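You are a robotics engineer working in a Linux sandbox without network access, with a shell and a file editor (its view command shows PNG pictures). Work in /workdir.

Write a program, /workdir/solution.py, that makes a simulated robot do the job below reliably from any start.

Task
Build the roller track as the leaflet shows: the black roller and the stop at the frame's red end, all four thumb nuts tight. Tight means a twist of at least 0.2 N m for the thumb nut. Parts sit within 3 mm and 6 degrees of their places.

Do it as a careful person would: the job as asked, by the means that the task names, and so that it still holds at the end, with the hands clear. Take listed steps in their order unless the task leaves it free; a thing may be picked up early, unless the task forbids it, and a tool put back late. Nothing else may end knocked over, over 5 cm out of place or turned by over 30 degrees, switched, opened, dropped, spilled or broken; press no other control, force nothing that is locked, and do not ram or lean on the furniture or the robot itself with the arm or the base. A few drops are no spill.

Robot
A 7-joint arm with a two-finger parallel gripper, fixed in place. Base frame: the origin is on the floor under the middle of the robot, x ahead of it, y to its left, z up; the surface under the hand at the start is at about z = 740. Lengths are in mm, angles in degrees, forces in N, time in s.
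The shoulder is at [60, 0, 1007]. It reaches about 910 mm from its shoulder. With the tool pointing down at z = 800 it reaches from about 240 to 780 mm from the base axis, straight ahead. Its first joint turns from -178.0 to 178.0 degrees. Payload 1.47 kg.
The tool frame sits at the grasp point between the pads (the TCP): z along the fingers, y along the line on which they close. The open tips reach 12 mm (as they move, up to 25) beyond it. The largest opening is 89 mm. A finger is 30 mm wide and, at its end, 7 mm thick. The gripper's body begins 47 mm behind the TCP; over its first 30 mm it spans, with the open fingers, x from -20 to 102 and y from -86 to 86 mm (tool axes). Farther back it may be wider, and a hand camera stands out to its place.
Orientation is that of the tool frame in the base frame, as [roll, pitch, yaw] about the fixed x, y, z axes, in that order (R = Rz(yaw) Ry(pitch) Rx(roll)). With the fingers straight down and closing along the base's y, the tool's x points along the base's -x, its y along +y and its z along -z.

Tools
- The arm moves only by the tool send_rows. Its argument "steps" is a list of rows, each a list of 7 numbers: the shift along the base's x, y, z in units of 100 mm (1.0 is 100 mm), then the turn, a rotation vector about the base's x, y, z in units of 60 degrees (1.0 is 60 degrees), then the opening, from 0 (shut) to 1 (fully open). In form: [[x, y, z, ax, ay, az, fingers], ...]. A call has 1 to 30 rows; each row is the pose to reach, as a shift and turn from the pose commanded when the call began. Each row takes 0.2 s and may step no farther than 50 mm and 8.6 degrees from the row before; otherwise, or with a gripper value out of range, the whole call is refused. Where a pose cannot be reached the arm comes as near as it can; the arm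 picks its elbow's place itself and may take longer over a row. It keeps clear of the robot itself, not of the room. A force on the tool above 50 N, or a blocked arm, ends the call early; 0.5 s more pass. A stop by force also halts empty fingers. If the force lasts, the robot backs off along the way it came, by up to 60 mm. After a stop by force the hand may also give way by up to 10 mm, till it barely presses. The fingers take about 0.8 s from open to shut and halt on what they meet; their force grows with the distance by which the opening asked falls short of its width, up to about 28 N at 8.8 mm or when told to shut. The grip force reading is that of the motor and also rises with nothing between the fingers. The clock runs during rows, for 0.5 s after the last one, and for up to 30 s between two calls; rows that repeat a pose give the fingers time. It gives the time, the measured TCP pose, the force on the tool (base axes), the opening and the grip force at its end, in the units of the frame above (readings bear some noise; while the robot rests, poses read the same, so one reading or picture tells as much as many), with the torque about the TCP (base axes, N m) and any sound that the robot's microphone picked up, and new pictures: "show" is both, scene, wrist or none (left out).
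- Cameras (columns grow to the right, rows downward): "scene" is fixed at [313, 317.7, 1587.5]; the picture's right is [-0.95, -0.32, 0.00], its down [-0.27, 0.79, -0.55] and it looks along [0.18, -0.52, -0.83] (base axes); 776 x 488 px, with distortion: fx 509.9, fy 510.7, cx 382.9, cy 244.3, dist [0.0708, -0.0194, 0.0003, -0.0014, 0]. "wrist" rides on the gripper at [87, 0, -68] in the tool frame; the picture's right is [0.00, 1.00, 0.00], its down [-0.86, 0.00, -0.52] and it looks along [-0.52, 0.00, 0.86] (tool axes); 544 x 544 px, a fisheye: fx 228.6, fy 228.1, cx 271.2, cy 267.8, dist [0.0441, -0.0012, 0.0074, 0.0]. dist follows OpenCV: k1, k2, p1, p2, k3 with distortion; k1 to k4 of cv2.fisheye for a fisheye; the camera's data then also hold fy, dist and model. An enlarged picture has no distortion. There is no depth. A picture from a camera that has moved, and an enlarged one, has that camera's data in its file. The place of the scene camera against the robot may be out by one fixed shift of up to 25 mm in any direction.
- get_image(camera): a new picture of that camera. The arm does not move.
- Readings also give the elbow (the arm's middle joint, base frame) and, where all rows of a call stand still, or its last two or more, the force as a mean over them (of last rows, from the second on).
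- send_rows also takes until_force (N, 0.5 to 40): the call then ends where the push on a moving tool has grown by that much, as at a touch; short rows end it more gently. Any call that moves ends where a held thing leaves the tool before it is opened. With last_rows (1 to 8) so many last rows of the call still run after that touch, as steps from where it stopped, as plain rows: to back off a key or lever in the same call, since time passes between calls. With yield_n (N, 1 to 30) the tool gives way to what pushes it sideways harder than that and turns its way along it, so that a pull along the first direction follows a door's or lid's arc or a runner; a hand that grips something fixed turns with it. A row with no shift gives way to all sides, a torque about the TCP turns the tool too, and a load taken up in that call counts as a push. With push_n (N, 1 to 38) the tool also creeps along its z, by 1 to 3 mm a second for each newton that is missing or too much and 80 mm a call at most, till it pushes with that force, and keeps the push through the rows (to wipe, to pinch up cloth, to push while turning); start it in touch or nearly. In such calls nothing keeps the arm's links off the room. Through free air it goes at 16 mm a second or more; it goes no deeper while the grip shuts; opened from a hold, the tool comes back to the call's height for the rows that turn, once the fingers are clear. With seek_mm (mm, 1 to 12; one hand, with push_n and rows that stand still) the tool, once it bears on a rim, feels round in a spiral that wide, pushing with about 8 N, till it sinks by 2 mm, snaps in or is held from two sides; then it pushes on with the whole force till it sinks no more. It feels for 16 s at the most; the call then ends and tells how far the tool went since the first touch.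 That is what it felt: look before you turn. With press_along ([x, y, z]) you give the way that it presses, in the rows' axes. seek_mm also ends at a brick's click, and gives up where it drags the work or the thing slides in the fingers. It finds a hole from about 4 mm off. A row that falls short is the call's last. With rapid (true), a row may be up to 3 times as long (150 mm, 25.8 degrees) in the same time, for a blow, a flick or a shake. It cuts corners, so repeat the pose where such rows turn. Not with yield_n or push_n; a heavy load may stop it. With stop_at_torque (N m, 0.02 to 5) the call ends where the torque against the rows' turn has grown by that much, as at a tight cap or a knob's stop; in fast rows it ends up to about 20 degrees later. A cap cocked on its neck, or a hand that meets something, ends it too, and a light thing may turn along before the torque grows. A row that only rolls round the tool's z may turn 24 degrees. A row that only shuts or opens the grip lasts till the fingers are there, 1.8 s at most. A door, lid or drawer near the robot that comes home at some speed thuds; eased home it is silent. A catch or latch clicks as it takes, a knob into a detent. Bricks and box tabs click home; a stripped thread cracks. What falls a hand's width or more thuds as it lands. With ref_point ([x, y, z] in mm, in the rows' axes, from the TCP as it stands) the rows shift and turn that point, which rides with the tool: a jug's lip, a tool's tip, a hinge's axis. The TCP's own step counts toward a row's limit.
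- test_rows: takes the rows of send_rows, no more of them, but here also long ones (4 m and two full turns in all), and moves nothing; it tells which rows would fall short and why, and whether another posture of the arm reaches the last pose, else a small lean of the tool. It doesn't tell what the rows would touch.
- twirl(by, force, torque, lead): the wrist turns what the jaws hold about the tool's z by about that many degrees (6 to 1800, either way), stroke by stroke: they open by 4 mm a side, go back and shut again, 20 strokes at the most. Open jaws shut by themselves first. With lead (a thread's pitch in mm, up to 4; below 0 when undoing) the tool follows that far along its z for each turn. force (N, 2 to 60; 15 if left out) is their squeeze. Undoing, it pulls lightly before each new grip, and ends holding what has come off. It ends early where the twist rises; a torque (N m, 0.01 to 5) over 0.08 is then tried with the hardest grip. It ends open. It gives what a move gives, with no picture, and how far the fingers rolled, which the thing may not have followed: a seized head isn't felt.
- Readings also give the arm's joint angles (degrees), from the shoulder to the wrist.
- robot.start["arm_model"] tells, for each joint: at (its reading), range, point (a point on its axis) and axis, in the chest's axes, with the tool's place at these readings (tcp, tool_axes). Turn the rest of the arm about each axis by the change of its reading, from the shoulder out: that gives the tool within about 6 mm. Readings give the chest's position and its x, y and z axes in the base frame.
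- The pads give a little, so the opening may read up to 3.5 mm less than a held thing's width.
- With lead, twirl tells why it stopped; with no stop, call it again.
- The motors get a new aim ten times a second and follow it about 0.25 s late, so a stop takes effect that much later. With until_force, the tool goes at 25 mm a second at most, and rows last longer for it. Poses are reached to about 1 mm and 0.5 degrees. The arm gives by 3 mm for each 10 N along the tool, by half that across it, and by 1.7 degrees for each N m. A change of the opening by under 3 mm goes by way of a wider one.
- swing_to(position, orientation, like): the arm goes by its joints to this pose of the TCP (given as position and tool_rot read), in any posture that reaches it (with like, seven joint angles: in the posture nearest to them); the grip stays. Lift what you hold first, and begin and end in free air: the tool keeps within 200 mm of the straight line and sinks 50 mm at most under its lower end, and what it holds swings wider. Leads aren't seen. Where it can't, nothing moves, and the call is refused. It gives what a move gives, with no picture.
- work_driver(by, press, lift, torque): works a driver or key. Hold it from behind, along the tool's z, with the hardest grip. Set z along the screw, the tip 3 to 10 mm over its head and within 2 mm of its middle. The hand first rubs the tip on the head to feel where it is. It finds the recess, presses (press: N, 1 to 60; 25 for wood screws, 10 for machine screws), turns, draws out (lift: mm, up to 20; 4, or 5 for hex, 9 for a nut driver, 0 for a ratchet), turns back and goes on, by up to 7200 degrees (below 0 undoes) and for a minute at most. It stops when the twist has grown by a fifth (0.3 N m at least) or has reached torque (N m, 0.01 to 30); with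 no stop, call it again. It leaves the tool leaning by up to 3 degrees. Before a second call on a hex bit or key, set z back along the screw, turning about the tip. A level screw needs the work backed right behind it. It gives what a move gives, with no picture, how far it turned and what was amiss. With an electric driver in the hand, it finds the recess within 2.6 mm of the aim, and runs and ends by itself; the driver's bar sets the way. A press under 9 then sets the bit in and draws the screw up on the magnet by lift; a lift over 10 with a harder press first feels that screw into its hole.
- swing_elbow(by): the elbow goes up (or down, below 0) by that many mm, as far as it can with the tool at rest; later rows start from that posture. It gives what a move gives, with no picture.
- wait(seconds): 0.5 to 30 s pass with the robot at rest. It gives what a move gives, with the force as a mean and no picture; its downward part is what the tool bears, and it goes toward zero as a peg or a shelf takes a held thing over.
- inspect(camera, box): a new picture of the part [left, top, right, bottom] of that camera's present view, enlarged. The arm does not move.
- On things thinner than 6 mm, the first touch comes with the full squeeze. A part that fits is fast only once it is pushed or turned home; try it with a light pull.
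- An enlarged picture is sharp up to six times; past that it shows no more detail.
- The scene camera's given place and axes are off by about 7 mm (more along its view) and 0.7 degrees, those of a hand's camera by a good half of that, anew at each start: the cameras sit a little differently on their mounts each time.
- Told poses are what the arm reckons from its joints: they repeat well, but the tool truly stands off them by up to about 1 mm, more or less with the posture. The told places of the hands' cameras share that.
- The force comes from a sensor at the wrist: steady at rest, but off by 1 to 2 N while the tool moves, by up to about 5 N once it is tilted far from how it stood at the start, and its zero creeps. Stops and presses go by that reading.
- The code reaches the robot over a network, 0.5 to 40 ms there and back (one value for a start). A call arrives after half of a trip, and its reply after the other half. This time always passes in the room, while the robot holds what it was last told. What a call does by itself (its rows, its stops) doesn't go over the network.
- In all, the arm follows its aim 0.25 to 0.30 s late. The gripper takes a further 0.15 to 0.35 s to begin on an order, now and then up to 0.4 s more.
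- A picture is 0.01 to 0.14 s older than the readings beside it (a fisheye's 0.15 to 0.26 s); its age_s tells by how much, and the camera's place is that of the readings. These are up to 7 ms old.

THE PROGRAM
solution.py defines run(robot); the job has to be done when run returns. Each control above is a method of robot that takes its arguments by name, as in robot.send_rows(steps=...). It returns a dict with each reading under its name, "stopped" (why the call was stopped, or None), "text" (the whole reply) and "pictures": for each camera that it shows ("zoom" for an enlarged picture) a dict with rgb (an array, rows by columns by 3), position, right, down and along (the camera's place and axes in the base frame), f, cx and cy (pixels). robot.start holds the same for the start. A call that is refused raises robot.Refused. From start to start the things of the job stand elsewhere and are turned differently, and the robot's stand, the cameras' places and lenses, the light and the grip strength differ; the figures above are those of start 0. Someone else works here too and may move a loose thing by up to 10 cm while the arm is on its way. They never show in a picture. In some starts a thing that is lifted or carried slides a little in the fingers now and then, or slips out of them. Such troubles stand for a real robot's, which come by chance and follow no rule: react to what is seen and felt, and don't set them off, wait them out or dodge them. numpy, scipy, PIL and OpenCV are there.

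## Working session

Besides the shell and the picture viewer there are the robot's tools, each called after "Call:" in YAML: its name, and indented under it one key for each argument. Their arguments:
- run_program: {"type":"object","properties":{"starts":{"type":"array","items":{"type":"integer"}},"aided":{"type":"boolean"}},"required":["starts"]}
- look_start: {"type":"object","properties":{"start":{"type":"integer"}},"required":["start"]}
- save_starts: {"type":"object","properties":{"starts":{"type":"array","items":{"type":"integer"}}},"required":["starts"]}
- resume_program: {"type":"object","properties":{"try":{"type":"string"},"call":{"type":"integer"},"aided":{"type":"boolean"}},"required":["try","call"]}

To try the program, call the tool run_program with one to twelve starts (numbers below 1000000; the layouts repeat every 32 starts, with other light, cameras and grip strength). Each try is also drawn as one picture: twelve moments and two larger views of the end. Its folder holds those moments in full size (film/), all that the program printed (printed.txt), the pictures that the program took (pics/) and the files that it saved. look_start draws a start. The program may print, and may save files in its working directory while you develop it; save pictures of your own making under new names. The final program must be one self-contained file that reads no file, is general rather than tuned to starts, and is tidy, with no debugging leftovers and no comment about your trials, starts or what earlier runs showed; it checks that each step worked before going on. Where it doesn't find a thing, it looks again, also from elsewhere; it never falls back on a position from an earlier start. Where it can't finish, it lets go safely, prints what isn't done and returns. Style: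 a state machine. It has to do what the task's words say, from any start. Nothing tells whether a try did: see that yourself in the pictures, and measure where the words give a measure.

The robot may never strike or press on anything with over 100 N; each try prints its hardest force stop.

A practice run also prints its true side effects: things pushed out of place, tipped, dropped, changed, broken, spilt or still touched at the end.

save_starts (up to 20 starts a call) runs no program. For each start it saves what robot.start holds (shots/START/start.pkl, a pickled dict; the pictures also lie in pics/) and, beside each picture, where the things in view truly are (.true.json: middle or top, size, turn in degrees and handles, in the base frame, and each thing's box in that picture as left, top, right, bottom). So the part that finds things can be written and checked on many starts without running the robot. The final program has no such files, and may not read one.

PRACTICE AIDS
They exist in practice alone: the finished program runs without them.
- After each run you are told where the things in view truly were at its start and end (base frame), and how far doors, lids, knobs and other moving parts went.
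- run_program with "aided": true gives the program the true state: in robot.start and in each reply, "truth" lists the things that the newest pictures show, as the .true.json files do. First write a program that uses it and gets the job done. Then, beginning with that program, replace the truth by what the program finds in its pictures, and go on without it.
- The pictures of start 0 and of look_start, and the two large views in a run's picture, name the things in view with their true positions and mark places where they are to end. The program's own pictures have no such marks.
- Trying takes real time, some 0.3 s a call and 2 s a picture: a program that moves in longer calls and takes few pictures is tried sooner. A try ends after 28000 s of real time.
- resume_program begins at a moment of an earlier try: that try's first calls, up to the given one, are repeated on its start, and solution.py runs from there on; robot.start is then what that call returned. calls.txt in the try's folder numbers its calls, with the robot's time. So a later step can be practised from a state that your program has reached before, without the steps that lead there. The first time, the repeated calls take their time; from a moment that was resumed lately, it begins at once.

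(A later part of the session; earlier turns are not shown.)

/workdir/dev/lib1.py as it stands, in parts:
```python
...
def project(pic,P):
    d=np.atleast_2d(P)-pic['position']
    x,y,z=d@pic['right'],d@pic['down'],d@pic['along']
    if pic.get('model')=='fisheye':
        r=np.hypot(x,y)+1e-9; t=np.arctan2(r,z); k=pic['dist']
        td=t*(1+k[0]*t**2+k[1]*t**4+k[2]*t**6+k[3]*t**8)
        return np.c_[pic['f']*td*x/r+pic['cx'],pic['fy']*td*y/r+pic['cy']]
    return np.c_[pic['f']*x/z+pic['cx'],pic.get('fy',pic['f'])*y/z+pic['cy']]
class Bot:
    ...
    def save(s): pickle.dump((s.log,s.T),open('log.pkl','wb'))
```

View /workdir/v/a.png

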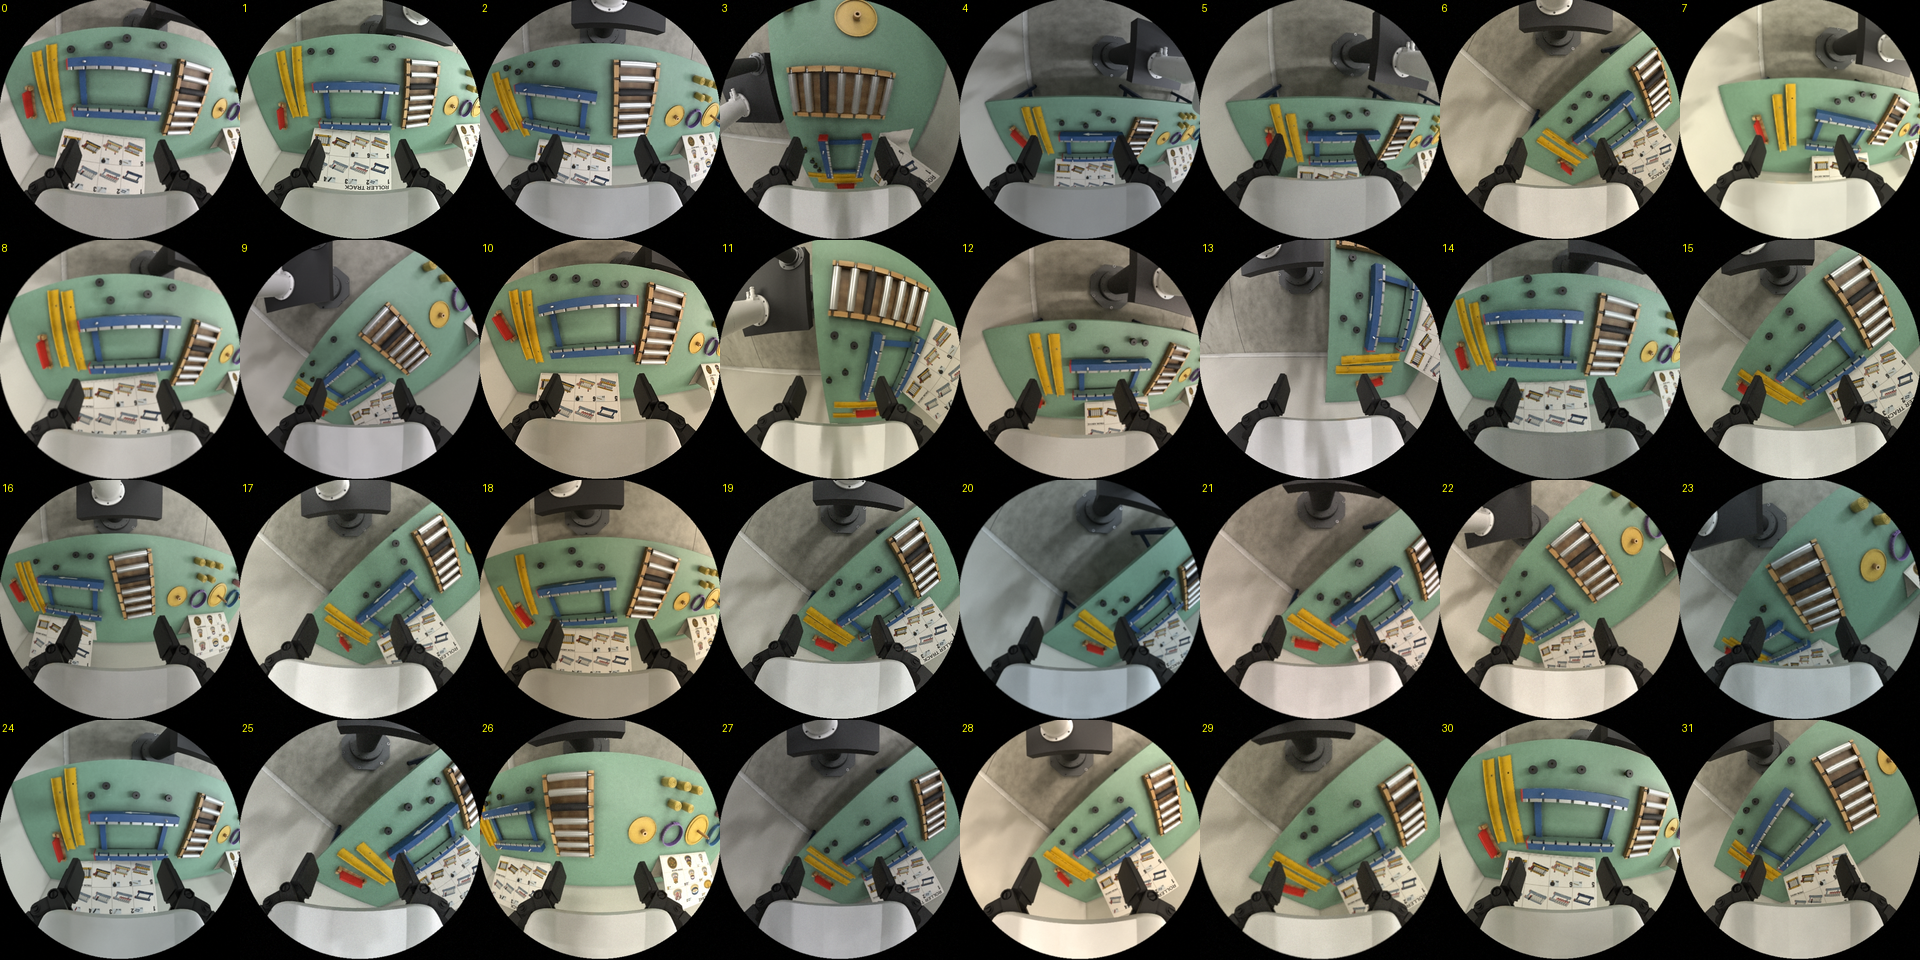

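```bash
cd /workdir; mkdir -p src; cat > src/a_geometry.py <<'EOF'
import cv2
import numpy as np
from scipy.spatial.transform import Rotation

# --------------------------------------------------------------------------------------
# Geometry. A pose is a 4 x 4 matrix in the base frame; lengths in mm, angles in degrees.
# --------------------------------------------------------------------------------------
TABLE_Z = 740.0
SHOULDER = np.array([60.0, 0.0, 1007.0])
UP = np.array([0.0, 0.0, 1.0])


def vec(*values):
    return np.array(values, float)


def norm(v):
    return float(np.linalg.norm(v))


def unit(v):
    return v / (np.linalg.norm(v, axis=-1, keepdims=True) + 1e-12)


def wrap(angle):
    return (angle + 180.0) % 360.0 - 180.0


def heading(v):
    return float(np.degrees(np.arctan2(v[1], v[0])))


def toward(angle):
    return vec(np.cos(np.radians(angle)), np.sin(np.radians(angle)), 0)


def azimuth(point):
    return heading(point - SHOULDER)


def radius(point):
    return norm((point - SHOULDER)[:2])


def turn(rotvec):
    return cv2.Rodrigues(np.radians(np.asarray(rotvec, float)))[0]


def rotvec_of(rot):
    return np.degrees(Rotation.from_matrix(rot).as_rotvec())


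def pose(position=(0, 0, 0), rot=None):
    out = np.eye(4)
    out[:3, 3] = position
    if rot is not None:
        out[:3, :3] = rot
    return out


def flat_pose(x, y, z, yaw):
    return pose((x, y, z), turn((0, 0, yaw)))


def screw(six):
    return pose(six[:3], turn(six[3:]))


def inverse(p):
    return pose(-p[:3, :3].T @ p[:3, 3], p[:3, :3].T)


def apply(p, points):
    return np.asarray(points, float) @ p[:3, :3].T + p[:3, 3]


def shifted(p, shift):
    return pose(p[:3, 3] + shift, p[:3, :3])


def place_of(p):
    return p[:3, 3].copy()


def yaw_of(p):
    return heading(p[:3, 0])


def gap(a, b):
    """Distance and angle between two poses."""
    return norm(a[:3, 3] - b[:3, 3]), norm(rotvec_of(a[:3, :3] @ b[:3, :3].T))


def tool_pose(position, yaw, pitch=0.0, roll=0.0):
    """Fingers down, the tool's x along yaw; pitch leans the fingertips toward that x."""
    return pose(position, turn((0, 0, yaw)) @ turn((roll, -pitch, 0)) @ np.diag([1.0, -1.0, -1.0]))


def tool_angles(tool):
    """The inverse of tool_pose: yaw, pitch and roll."""
    axis = np.cross(-UP, tool[:3, 2])
    lean = unit(axis) * np.degrees(np.arctan2(norm(axis), -tool[2, 2]))
    yaw = heading(turn(-lean) @ tool[:3, 0])
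    lean = turn((0, 0, -yaw)) @ lean
    return yaw, -lean[1], lean[0]
EOF
cat > src/b_shapes.py <<'EOF'


# --------------------------------------------------------------------------------------
# Shapes of the parts, as boxes and cylinders with a colour each.
# --------------------------------------------------------------------------------------
NOTHING, HAND, BLUE, RED, YELLOW, WOOD, STEEL, BLACK, BRASS = range(9)


class Shape:
    """Casts rays at a part and lists points on the edges that a camera may see."""

    def __init__(self):
        self.boxes, self.cylinders = [], []
        self.lines = []

    def box(self, low, high, colour, step=None, fillet=0.0):
        low, high = np.minimum(low, high).astype(float), np.maximum(low, high).astype(float)
        self.boxes.append((low, high, colour))
        for along in range(3 if step else 0):
            first, second = (along + 1) % 3, (along + 2) % 3
            margin = min(1.0 + fillet, (high - low)[along] / 2)
            count = max(1, int(((high - low)[along] - 2 * margin) / step) + 1)
            for a, b in ((1, 1), (1, -1), (-1, 1), (-1, -1)):
                points = np.zeros((count, 3))
                points[:, along] = np.linspace(low[along] + margin, high[along] - margin, count + 2)[1:-1]
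                points[:, first] = high[first] if a > 0 else low[first]
                points[:, second] = high[second] if b > 0 else low[second]
                corner = a * np.eye(3)[first] + b * np.eye(3)[second]
                self.lines.append((points, np.eye(3)[along], corner, fillet, colour))

    def cylinder(self, centre, along, size, ends, colour, step=None, rims=(True, True)):
        self.cylinders.append((vec(*centre), along, size / 2, sorted(ends), colour, step, rims))

    def cast(self, eye, rays):
        """Depth and colour of the first surface along each unit ray."""
        depth, colour = np.full(len(rays), np.inf), np.full(len(rays), NOTHING)
        rays = np.where(np.abs(rays) < 1e-9, 1e-9, rays)

        def enter(near, far, own):
            hit = (near < far) & (near > 0) & (near < depth)
            depth[hit], colour[hit] = near[hit], own

        for low, high, own in self.boxes:
            a, b = (low - eye) / rays, (high - eye) / rays
            enter(np.minimum(a, b).max(1), np.maximum(a, b).min(1), own)
        for centre, along, size, ends, own, _, _ in self.cylinders:
            across = [i for i in range(3) if i != along]
            start, flat = (eye - centre)[across], rays[:, across]
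            a, b = (flat ** 2).sum(1), flat @ start
            root = np.sqrt(np.maximum(b * b - a * (start @ start - size ** 2), 0))
            caps = np.subtract(ends, (eye - centre)[along]) / rays[:, [along]]
            enter(np.maximum((-b - root) / a, caps.min(1)), np.minimum((-b + root) / a, caps.max(1)), own)
        return depth, colour

    def edges(self, eye):
        """Rows of point, tangent, direction of the rounded corner, fillet and colour."""
        rows = list(self.lines)
        for centre, along, size, ends, colour, step, rims in self.cylinders:
            if not step:
                continue
            axis, first, second = np.eye(3)[[along, (along + 1) % 3, (along + 2) % 3]]
            angles = np.linspace(0, 2 * np.pi, max(12, int(2 * np.pi * size / step)), endpoint=False)[:, None]
            spokes = np.cos(angles) * first + np.sin(angles) * second
            for end, wanted in zip(ends, rims):
                if wanted:
                    rows.append((centre + end * axis + size * spokes, np.cross(axis, spokes), 0, 0, colour))
            offset = (eye - centre) * (1 - axis)
            if norm(offset) > size + 1:
                share = size / norm(offset)
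                steps = np.linspace(*ends, max(1, int((ends[1] - ends[0]) / step)) + 2)[1:-1, None]
                for side in (1, -1):
                    spoke = share * unit(offset) + side * np.sqrt(1 - share ** 2) * np.cross(axis, unit(offset))
                    rows.append((centre + steps * axis + size * spoke, axis, 0, 0, colour))
        return [np.concatenate([np.broadcast_to(row[k], row[0].shape if k < 3 else len(row[0])) for row in rows])
                for k in range(5)]


# The frame: origin on the table under its middle, x toward the red end.
FRAME_TOP = 48.0
SLOT_X = 44.0 * (np.arange(8) - 3.5)
STUDS = [vec(x, y, FRAME_TOP) for y in (-96, 96) for x in (-110, 110)]


def frame_shape():
    shape = Shape()
    for side in (1, -1):
        shape.box((-172, 81 * side, 0), (172, 110 * side, FRAME_TOP), BLUE, 4, 0.8)
        shape.box((172, 71 * side, 0), (177, 110 * side, FRAME_TOP), RED, 3, 1.5)
        shape.box((-172, 71 * side, 0), (172, 81 * side, FRAME_TOP), STEEL)
        shape.box((123 * side, -71, 0), (147 * side, 71, 12), BLUE, 6, 0.8)
    for stud in STUDS:
        shape.cylinder(stud, 2, 6, (0, 17), STEEL, 2, (False, False))
    return shape


def hand_shape(width):
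    """A generous outline of the fingers and the gripper's body, in the tool frame."""
    shape = Shape()
    tip = finger_reach(width)
    for side in (1, -1):
        inner = side * (width / 2 - 0.5)
        shape.box((-16.5, inner, tip - 48), (16.5, inner + side * 9, tip + 1.5), HAND)
        shape.box((-12, inner, tip - 60), (12, inner + side * 17, tip - 8), HAND)
        shape.box((-16, inner - side * 2, -70), (16, inner + side * 24, tip - 38), HAND)
        shape.box((-16, side * 10, -70), (16, inner + side * 45, tip - 48), HAND)
    shape.box((-20, -80, -120), (24, 80, -45), HAND)
    return shape


def finger_reach(width):
    """How far the fingertips stand beyond the TCP at an opening."""
    return float(np.interp(width, (0, 18, 31, 45, 60, 75, 89), (24.6, 25.1, 24.8, 23.5, 21.2, 17.5, 12.2)))


FRAME = frame_shape()
EOF
cat > src/c_vision.py <<'EOF'


# --------------------------------------------------------------------------------------
# Pictures: colours, and fitting a shape's edges to what a camera saw.
# --------------------------------------------------------------------------------------
TABLE_COLOUR = vec(0.40, 0.55, 0.45)


def ramp(values, low, high):
    return np.clip((values - low) / (high - low), 0, 1).astype(np.float32)


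def table_colour(rgb):
    """The colour of the green table top in a picture, or None where little of it shows."""
    pixels = rgb[::3, ::3].reshape(-1, 3).astype(float) + 1
    pixels = pixels[(pixels.min(1) > 25) & (pixels.max(1) < 245)]
    tint = np.log(pixels[:, [0, 2]] / pixels[:, [1]])
    green = (tint.sum(1) < -0.25) & (tint[:, 0] < 0.0) & (tint[:, 1] < 0.12) & (tint[:, 1] > -0.65)
    if green.sum() < 600:
        return None
    centre = np.median(tint[green], 0)
    for _ in range(3):
        green = np.linalg.norm(tint - centre, axis=1) < 0.1
        if green.sum() < 300:
            return None
        centre = np.median(tint[green], 0)
    return np.exp(vec(centre[0], 0, centre[1])) * np.percentile(pixels[green, 1], 70)


class View:
    """A picture with its camera. Colours are scaled so that the table has its usual colour."""

    def __init__(self, picture, table, mount=None, tool=None, width=0.0):
        self.picture, self.tool, self.width = picture, tool, width
        axes = np.column_stack([picture["right"], picture["down"], picture["along"]])
        self.told = pose(picture["position"], Rotation.from_matrix(axes).as_matrix())
        self.set_mount(np.zeros(6) if mount is None else mount)
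        self.rgb = (picture["rgb"] * (TABLE_COLOUR / table)).astype(np.float32)
        self.scores = {}

    def set_mount(self, mount):
        self.camera = self.told @ screw(mount)

    def project(self, points, camera=None):
        pic = self.picture
        x, y, z = np.moveaxis(apply(inverse(self.camera if camera is None else camera), points), -1, 0)
        k = pic.get("dist")
        if pic.get("model") == "fisheye":
            off = np.hypot(x, y) + 1e-9
            angle = np.minimum(np.arctan2(off, z), 1.6)
            scale = angle * np.polyval([k[3], k[2], k[1], k[0], 1], angle ** 2) / off
            u, v = x * scale, y * scale
        else:
            u, v = x / np.maximum(z, 1), y / np.maximum(z, 1)
            if k is not None:
                square = np.minimum(u * u + v * v, 1.5)
                scale = np.polyval([k[4], k[1], k[0], 1], square)
                u, v = (u * scale + 2 * k[2] * u * v + k[3] * (square + 2 * u * u),
                        v * scale + 2 * k[3] * u * v + k[2] * (square + 2 * v * v))
        return np.stack([pic["f"] * u + pic["cx"], pic.get("fy", pic["f"]) * v + pic["cy"]], -1)

    def inside(self, pixels, margin=4):
        rows, columns = self.rgb.shape[:2]
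        u, v = np.moveaxis(pixels, -1, 0)
        fine = (u > margin) & (u < columns - 1 - margin) & (v > margin) & (v < rows - 1 - margin)
        if self.picture.get("model") == "fisheye":
            fine &= np.hypot(u - self.picture["cx"], v - self.picture["cy"]) < columns / 2 - 3 - margin
        return fine

    def hand(self):
        return [] if self.tool is None else [(hand_shape(self.width), self.tool)]

    def score(self, colour):
        """How much each pixel looks like a colour, from 0 to 1."""
        if colour not in self.scores:
            smooth = cv2.GaussianBlur(self.rgb, (0, 0), 0.6)
            r, g, b = np.moveaxis(np.log(smooth + 0.03), -1, 0)
            light = smooth.mean(-1)
            green = ramp(g - r, 0.08, 0.2) * ramp(g - b, 0.0, 0.1)
            self.scores[colour] = {
                NOTHING: lambda: green,
                BLUE: lambda: ramp(b - np.maximum(r, g), 0.0, 0.2) * ramp(b - r, 0.1, 0.35),
                RED: lambda: ramp(r - g, 0.35, 0.8),
                YELLOW: lambda: ramp(g - b, 0.45, 0.95) * ramp(r - g, 0.7, 0.45) * ramp(r - g, -0.1, 0.05),
                BRASS: lambda: ramp(g - b, 0.3, 0.6) * ramp(r - g, -0.2, -0.05),
                WOOD: lambda: ramp(r - g, 0.03, 0.18) * ramp(g - b, 0.08, 0.25) * ramp(g - b, 1.0, 0.7),
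                STEEL: lambda: ramp(np.abs(r - b), 0.45, 0.1) * ramp(light, 0.15, 0.35) * (1 - green),
                BLACK: lambda: ramp(light, 0.42, 0.24) * ramp(np.hypot(r - g, g - b), 0.33, 0.15),
            }[colour]()
        return self.scores[colour]

    def sample(self, image, pixels):
        grid = pixels.astype(np.float32)
        return cv2.remap(image, grid[..., 0], grid[..., 1], cv2.INTER_LINEAR, borderMode=cv2.BORDER_REPLICATE)


def cast(things, eye, targets):
    """Depth and colour of what is seen first from the eye toward each target."""
    rays = unit(targets - eye)
    depth, colour = np.full(len(rays), np.inf), np.full(len(rays), NOTHING)
    for shape, where in things:
        near, own = shape.cast(apply(inverse(where), eye), rays @ where[:3, :3])
        colour = np.where(near < depth, own, colour)
        depth = np.minimum(near, depth)
    return depth, colour


def visible_edges(view, shape, where, others=()):
    """Edge points of a shape (in its own frame) at which its colour ends, their normals in the picture, colours."""
    eye = place_of(view.camera)
    points, tangents, corners, fillets, colours = shape.edges(apply(inverse(where), eye))
    keep = view.inside(view.project(apply(where, points)), 6)
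    points, tangents, corners, fillets, colours = (a[keep] for a in (points, tangents, corners, fillets, colours))
    world, along = apply(where, points), tangents @ where[:3, :3].T
    distance = np.linalg.norm(world - eye, axis=1)
    across = np.cross(along, unit(world - eye))
    steep = np.linalg.norm(across, axis=1) > 0.25
    across = unit(across)
    pixel = (distance / 230)[:, None]
    things = [(shape, where), *others, *view.hand()]
    probes = np.concatenate([world + across * pixel * k for k in (-2.5, -0.3, 0.3, 2.5)])
    depth, seen = (a.reshape(4, -1) for a in cast(things, eye, probes))
    own = seen == colours
    outward = (own[0] & own[1] & ~own[2] & ~own[3]).astype(int) - (own[3] & own[2] & ~own[1] & ~own[0])
    keep = steep & (outward != 0) & (depth[1:3].min(0) > distance - 5) & (seen != HAND).all(0)
    across = across * outward[:, None]
    local = across @ where[:3, :3]
    rounded = (local * corners).sum(1) > 0.9
    points = points + (fillets * rounded)[:, None] * (local - corners)
    world = apply(where, points)
    here = view.project(world)
    normals = unit(view.project(world + along * 0.1) - here)[:, ::-1] * (1, -1)
    normals *= np.sign((normals * (view.project(world + across * 0.1) - here)).sum(1))[:, None]
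    return points[keep], normals[keep], colours[keep]


def find_edges(view, pixels, normals, colours, reach):
    """Searches along each normal for where its colour ends; gives the offsets, NaN where none is seen."""
    offsets = np.arange(-reach - 3, reach + 3.1, 0.5)
    lines = pixels[:, None] + offsets[:, None] * normals[:, None]
    profile = np.zeros(lines.shape[:2], np.float32)
    for colour in np.unique(colours):
        profile[colours == colour] = view.sample(view.score(colour), lines[colours == colour])
    kernel = vec(1, 1, 1, 1, 0.5, 0, -0.5, -1, -1, -1, -1)[None] / 4.5
    drop = cv2.filter2D(profile, -1, kernel, borderType=cv2.BORDER_REPLICATE)
    best = np.argmax(drop * (np.abs(offsets) <= reach) * (1 - 0.3 * np.abs(offsets) / reach), 1)
    strength, found = drop[np.arange(len(best)), best], offsets[best]
    near = np.arange(-2.5, 2.6, 0.5)
    for _ in range(2):
        rgb = view.sample(view.rgb, pixels[:, None] + (found[:, None] + near)[..., None] * normals[:, None])
        contrast = rgb[:, :2].mean(1) - rgb[:, -2:].mean(1)
        slope = np.maximum(((rgb[:, :-1] - rgb[:, 1:]) * contrast[:, None]).sum(-1), 0) ** 2 + 1e-12
        found = found + (slope * (near[:-1] + 0.25)).sum(1) / slope.sum(1)
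    return np.where(strength > 0.25, found, np.nan)


def solve(residuals, start, spread, tolerance):
    """Robust least squares near a start value, with a weak pull toward zero of the given spread."""
    value, pull = np.array(start, float), np.diag(0.25 / np.asarray(spread, float) ** 2)
    base = residuals(value)
    slopes = np.column_stack([(residuals(value + step) - base) / 0.01 for step in 0.01 * np.eye(len(value))])
    change = np.zeros(len(value))
    for limit in tolerance * vec(4, 2, 1, 1, 1, 1):
        weighted = slopes.T / (1 + ((base + slopes @ change) / limit) ** 2) ** 2
        change = -np.linalg.solve(weighted @ slopes + pull, weighted @ base + pull @ value)
    return value + change


def match(view, shape, where, others, reach):
    """Pairs the shape's visible edge points with edges of the picture."""
    points, normals, colours = visible_edges(view, shape, where, others)
    if not len(points):
        return points, normals, np.zeros((0, 2)), np.zeros(0)
    pixels = view.project(apply(where, points))
    offsets = find_edges(view, pixels, normals, colours, reach)
    found = np.isfinite(offsets)
    return points[found], normals[found], (pixels + offsets[:, None] * normals)[found], offsets


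def agreement(offsets):
    return float(np.mean(np.abs(offsets) < 1.2)) if len(offsets) >= 12 else 0.0


def on_table(size=30.0, angle=10.0):
    """How far a thing that lies flat may be from its guess: shifts and turns about its own axes."""
    return vec(size, size, 0.02, 0.005, 0.005, angle)


def fit(view, shape, guess, spread, others=(), reaches=(12, 6, 3, 2)):
    """The pose near a guess at which a shape's edges meet the picture's, and the share that agree."""
    value = np.zeros(6)
    for reach in reaches:
        points, normals, targets, offsets = match(view, shape, guess @ screw(value), others, reach)
        if len(points) < 10:
            return guess, 0.0

        def residuals(six):
            return ((view.project(apply(guess @ screw(six), points)) - targets) * normals).sum(1)

        value = solve(residuals, value, spread, max(0.8, reach / 3))
    where = guess @ screw(value)
    return where, agreement(match(view, shape, where, others, 3)[3])


def calibrate(views, frame):
    """The hand camera's offset on its mount and the frame's pose, from several views of the frame."""
    value = np.zeros(9)
    for reach in (20, 12, 6, 3, 2, 2):
        for view in views:
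            view.set_mount(value[:6])
        pairs = [match(view, FRAME, frame @ flat_pose(*value[6:8], 0, value[8]), (), reach) for view in views]

        def residuals(nine):
            where = frame @ flat_pose(*nine[6:8], 0, nine[8])
            return np.concatenate([
                ((view.project(apply(where, points), view.told @ screw(nine[:6])) - targets) * normals).sum(1)
                for view, (points, normals, targets, _) in zip(views, pairs)])

        value = solve(residuals, value, (4, 4, 6, 0.6, 0.6, 0.6, 20, 20, 5), max(0.8, reach / 3))
    for view in views:
        view.set_mount(value[:6])
    return value[:6], frame @ flat_pose(*value[6:8], 0, value[8]), agreement(np.concatenate([p[3] for p in pairs]))
EOF
cat > dev/use.py <<'EOF'
import glob,pickle,sys,time,os
from PIL import Image
for _f in sorted(glob.glob('/workdir/src/*.py')): exec(compile(open(_f).read(),_f,'exec'))
np.set_printoptions(precision=2,suppress=True,linewidth=200)
def load(d):
    L=pickle.load(open(f'/workdir/runs/{d}/log.pkl','rb'))
    T=None
    if isinstance(L,tuple): L,T=L
    V=[]; tc=None
    for l in L:
        c=table_colour(l[1]['rgb']); tc=c if c is not None else tc
        v=View(l[1],tc,None,pose(l[2],l[3]),l[5] if len(l)>5 else 89); v.tag=l[0]; v.truth=l[4]; V.append(v)
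    return V,T
def draw(view,things,others=(),scale=2,im=None,crop=None):
    if im is None: im=cv2.resize(view.picture['rgb'],None,fx=scale,fy=scale,interpolation=cv2.INTER_CUBIC)
    for shape,where in things:
        P,N,C=visible_edges(view,shape,where,others)
        if not len(P): continue
        px=view.project(apply(where,P)); o=find_edges(view,px,N,C,3)
        for p,x in zip(px,o):
            c=(0,255,0) if abs(x)<0.6 else (255,255,0) if abs(x)<1.2 else (255,0,0) if np.isfinite(x) else (255,0,255)
            cv2.circle(im,tuple(np.round(((p+.5)*scale-.5)*16).astype(int).tolist()),16,c,-1,cv2.LINE_AA,4)
    return im
def tile(ims,cols,out='/workdir/v/a.png'):
    h=max(i.shape[0] for i in ims);w=max(i.shape[1] for i in ims)
    M=np.zeros((-(-len(ims)//cols)*h,cols*w,3),np.uint8)
    for k,i in enumerate(ims):
        if i.dtype!=np.uint8: i=np.clip(i*255,0,255).astype(np.uint8)
        if i.ndim==2: i=np.dstack([i]*3)
        M[k//cols*h:k//cols*h+i.shape[0],k%cols*w:k%cols*w+i.shape[1]]=i
    Image.fromarray(M).save(out)
def rect(view,W,xr,yr,res=0.25,grid=10):
    xs=np.arange(xr[0],xr[1],res); ys=np.arange(yr[1],yr[0],-res)
    X,Y=np.meshgrid(xs,ys)
    uv=view.project(apply(W,np.dstack([X,Y,0*X]))).astype(np.float32)
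    im=cv2.remap(view.picture['rgb'],uv[...,0],uv[...,1],cv2.INTER_CUBIC).copy()
    if grid:
        for x in np.arange(np.ceil(xr[0]/grid)*grid,xr[1],grid):
            u=int(round((x-xr[0])/res)); im[::4,min(u,im.shape[1]-1)]=(255,0,255); cv2.putText(im,'%g'%x,(u+1,10),0,.35,(255,255,0))
        for y in np.arange(np.ceil(yr[0]/grid)*grid,yr[1],grid):
            v=int(round((yr[1]-y)/res)); im[min(v,im.shape[0]-1),::4]=(255,0,255); cv2.putText(im,'%g'%y,(1,v-1),0,.35,(255,255,0))
    return im
def tpose(t,z=740,dyaw=0): return flat_pose(*t['centre'][:2],z,t['yaw']+dyaw)
EOF
cat > dev/t1.py <<'EOF'
exec(open('/workdir/dev/use.py').read())
ims=[]
for s in (11,13,20,23):
    V,T=load(f'007_start{s}')
    F0=tpose(T['track frame'][0])
    t=time.time(); m,F,q=calibrate(V[1:4],F0); print(s,m,place_of(inverse(F0)@F),yaw_of(inverse(F0)@F),q,time.time()-t)
    for v in V[1:4]:
        G,q=fit(v,FRAME,F,vec(5,5,5,1,1,1),reaches=(3,2)); d=inverse(F)@G; print('   ',place_of(d),rotvec_of(d[:3,:3]),q)
    if s in(11,20): ims+=[draw(v,[(FRAME,F)]) for v in V[1:3]]
tile(ims,2)
EOF
python3 dev/t1.py
```

```text
11 [ 1.72 -2.25 -4.08 -0.35 -0.7  -0.23] [-3.37  0.22  0.  ] -0.11154727781163762 0.7714481811942348 0.5082154273986816
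    [ 0.46  0.24 -0.08] [ 0.06  0.21 -0.09] 0.8125
    [ 0.51 -0.08  0.21] [-0.11 -0.2  -0.03] 0.7789934354485777
    [-0.34 -0.1   0.26] [0.18 0.07 0.04] 0.7685512367491166
13 [-3.67  0.74 -6.85 -0.24 -0.43 -0.05] [-3.3   0.11  0.  ] 0.010392013343241946 0.7905358385525401 0.4807307720184326
    [-0.05  0.12 -0.15] [ 0.02 -0.01 -0.02] 0.8245192307692307
    [ 0.53 -0.01  0.28] [ 0.02 -0.25  0.01] 0.7741228070175439
    [-0.22 -0.07  0.25] [-0.05  0.11  0.03] 0.8
20 [ 1.72 -1.09  1.23  0.02 -0.06 -0.35] [-3.52  0.21  0.  ] 0.4874302430105535 0.762619372442019 0.4667818546295166
    [0.05 0.19 0.01] [ 0.09 -0.01  0.05] 0.7837837837837838
    [0.63 0.03 0.45] [ 0.04 -0.34  0.01] 0.7894736842105263
    [-0.29 -0.06  0.11] [ 0.01  0.11 -0.  ] 0.7548500881834215
23 [-0.19 -0.87 -1.41  0.49 -0.25 -0.03] [-3.32  1.21  0.  ] -0.4090794528305623 0.6932599724896836 0.44815993309020996
    [-0.89 -1.08 -3.01] [-0.43  0.22 -0.01] 0.8283752860411899
    [0.48 0.01 0.37] [-0.01 -0.33 -0.04] 0.75764192139738
    [-0.27 -0.01  0.6 ] [0.27 0.26 0.05] 0.7216312056737588
```

View /workdir/v/a.png

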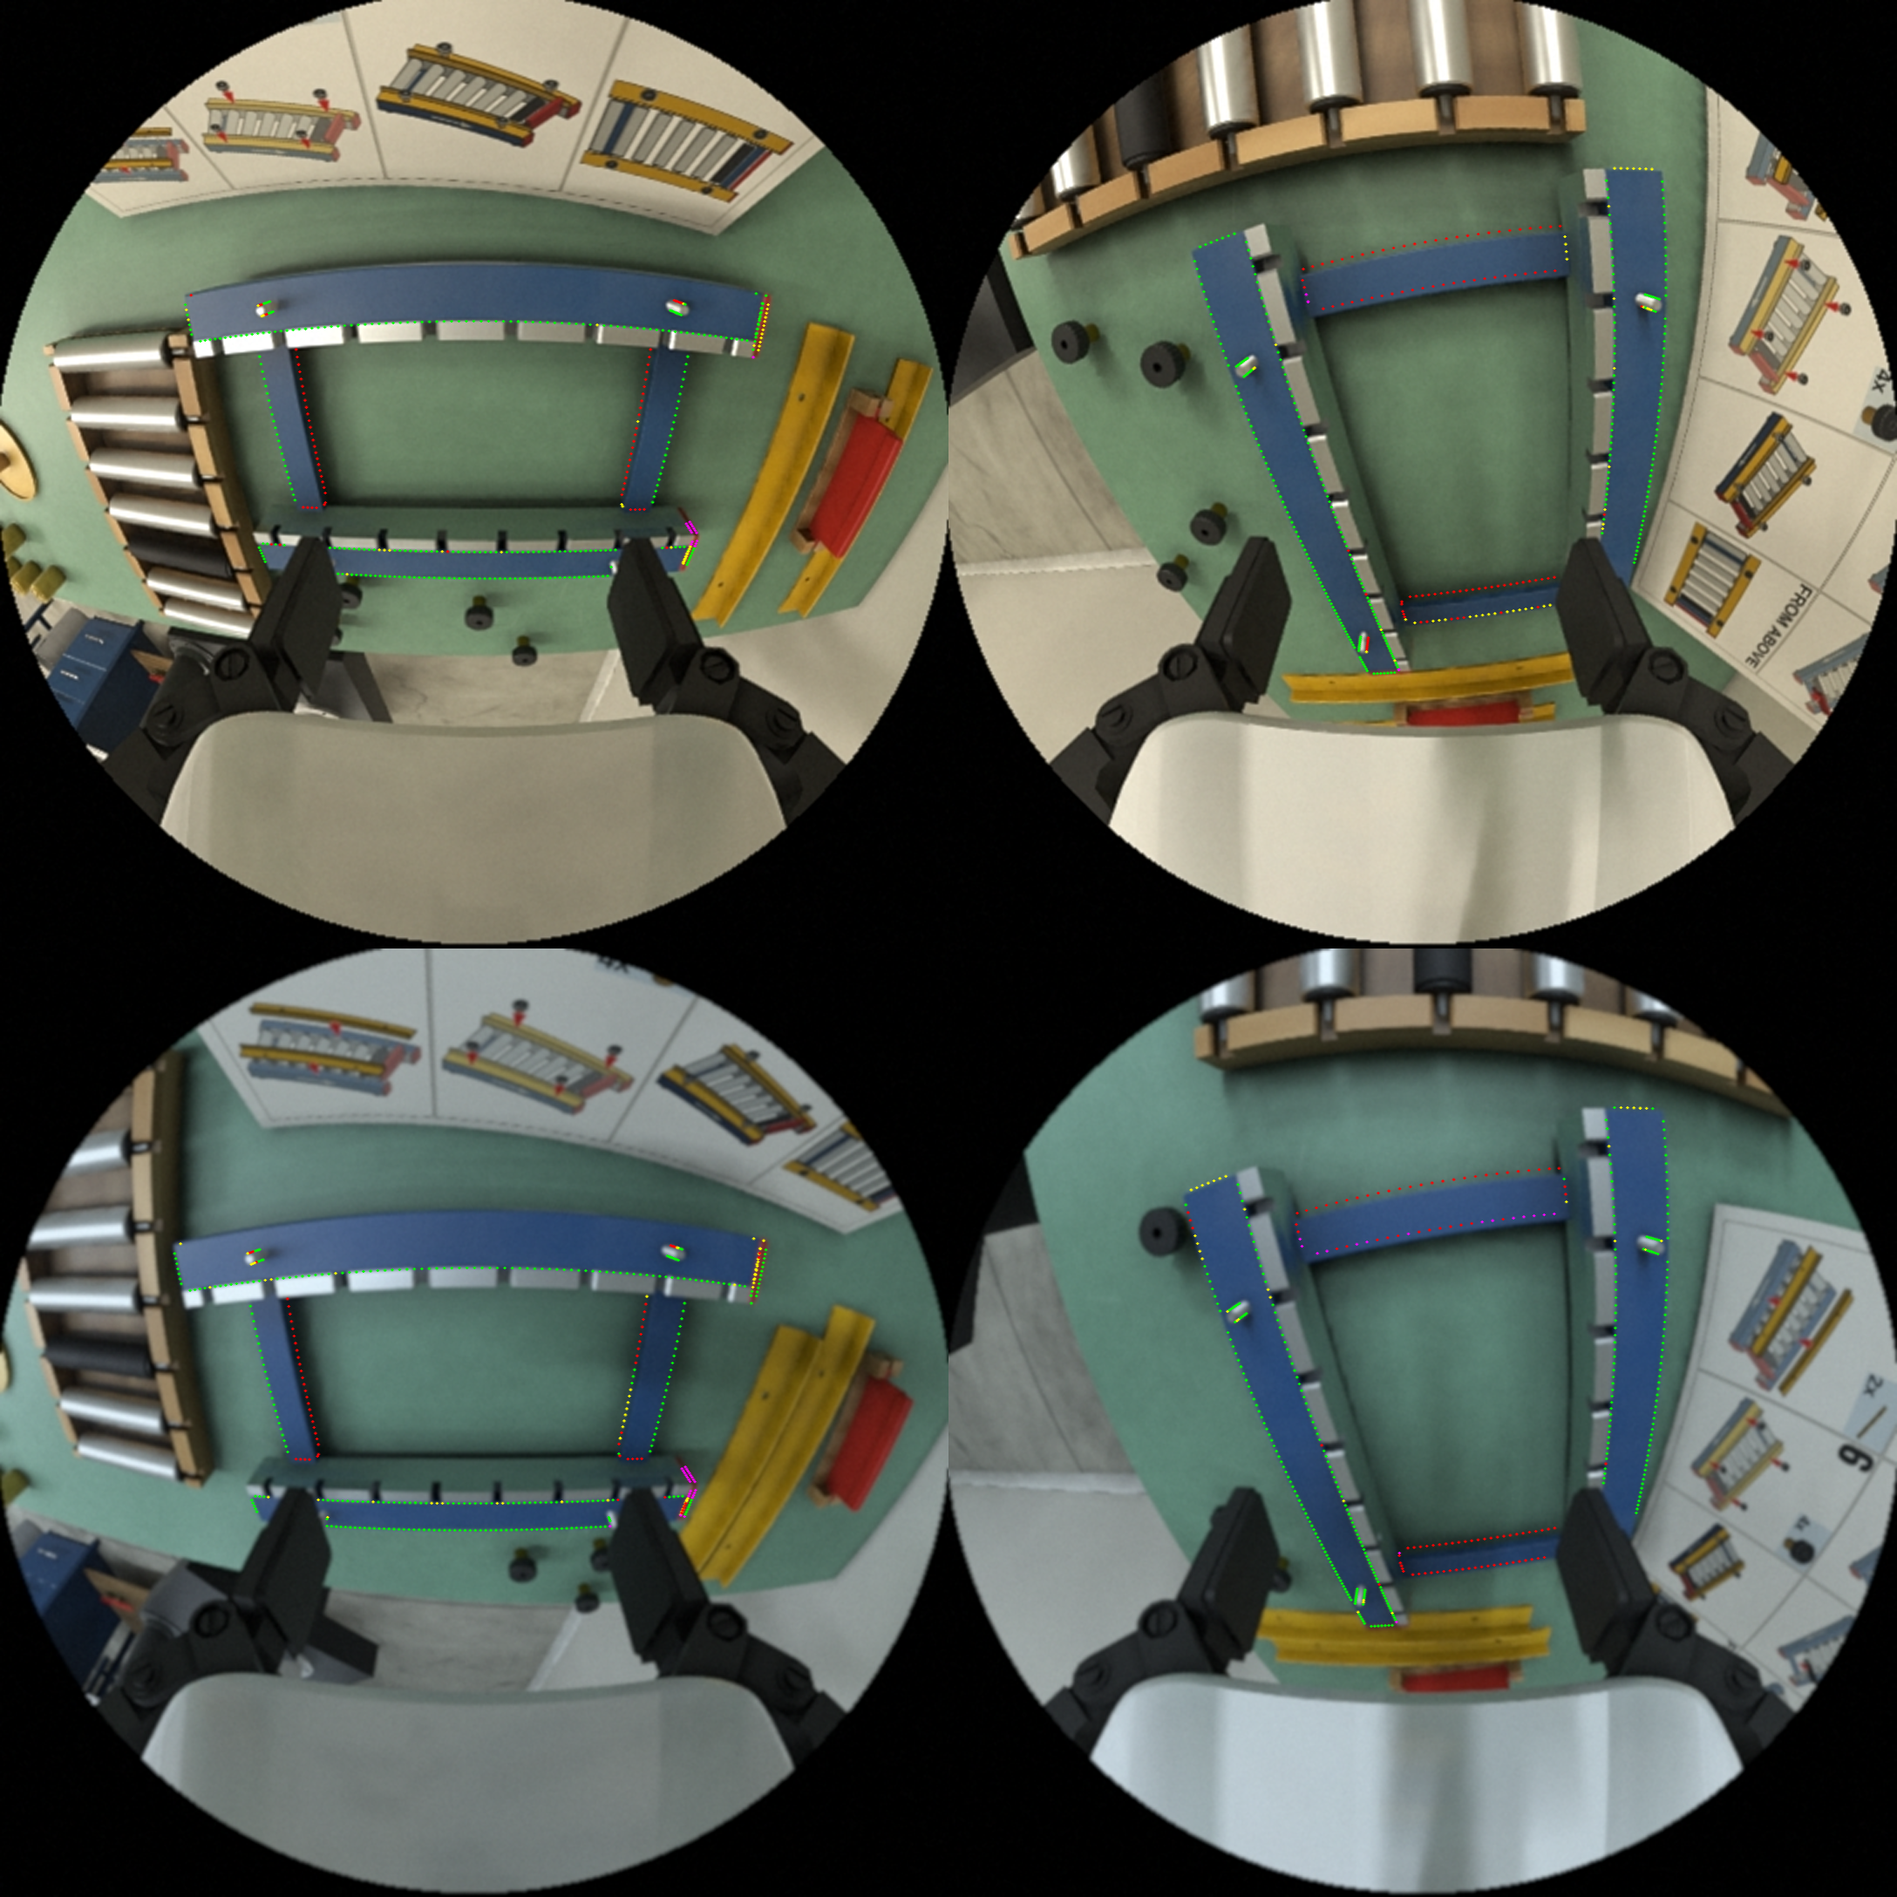

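```bash
cd /workdir; cat > dev/t2.py <<'EOF'
exec(open('/workdir/dev/use.py').read())
V,T=load('005_start1')
for v in V: 
    if v.picture.get('model') is None: v.rgb=(v.picture['rgb']*(TABLE_COLOUR/table_colour(V[0].picture['rgb']))).astype(np.float32)
F0=flat_pose(494,-249,740,-92)
m,F,q=calibrate([V[i] for i in (0,2,5,8,13,17)],F0); print(m,place_of(F),yaw_of(F),q)
for v in V: v.set_mount(m)
up=lambda W,z: W@pose((0,0,z))
side=lambda W,y: W@pose((0,y,0),turn((90,0,0)))
ims=[rect(V[3],up(F,48),(95,185),(-115,-55),.1,5),rect(V[4],side(F,71),(95,185),(-5,55),.1,5)]
Rr=flat_pose(390,51,740,7)
ims+=[rect(V[9],up(Rr,23),(-45,45),(-100,-40),.1,5),rect(V[9],up(Rr,30),(-45,45),(-100,-40),.1,5)]
G=flat_pose(385,-580,740,2)
ims+=[rect(V[18],up(G,4),(95,185),(-30,30),.1,5)]
St=flat_pose(550,-670,740,-19)
ims+=[rect(V[16],up(St,27),(-110,-20),(-30,30),.1,5)]
tile(ims,2)
EOF
python3 dev/t2.py
```

```text
[ 0.2   0.72 -4.25  1.49 -0.18  0.47] [ 496.18 -251.34  740.  ] -91.71601238401456 0.4455587392550143
```

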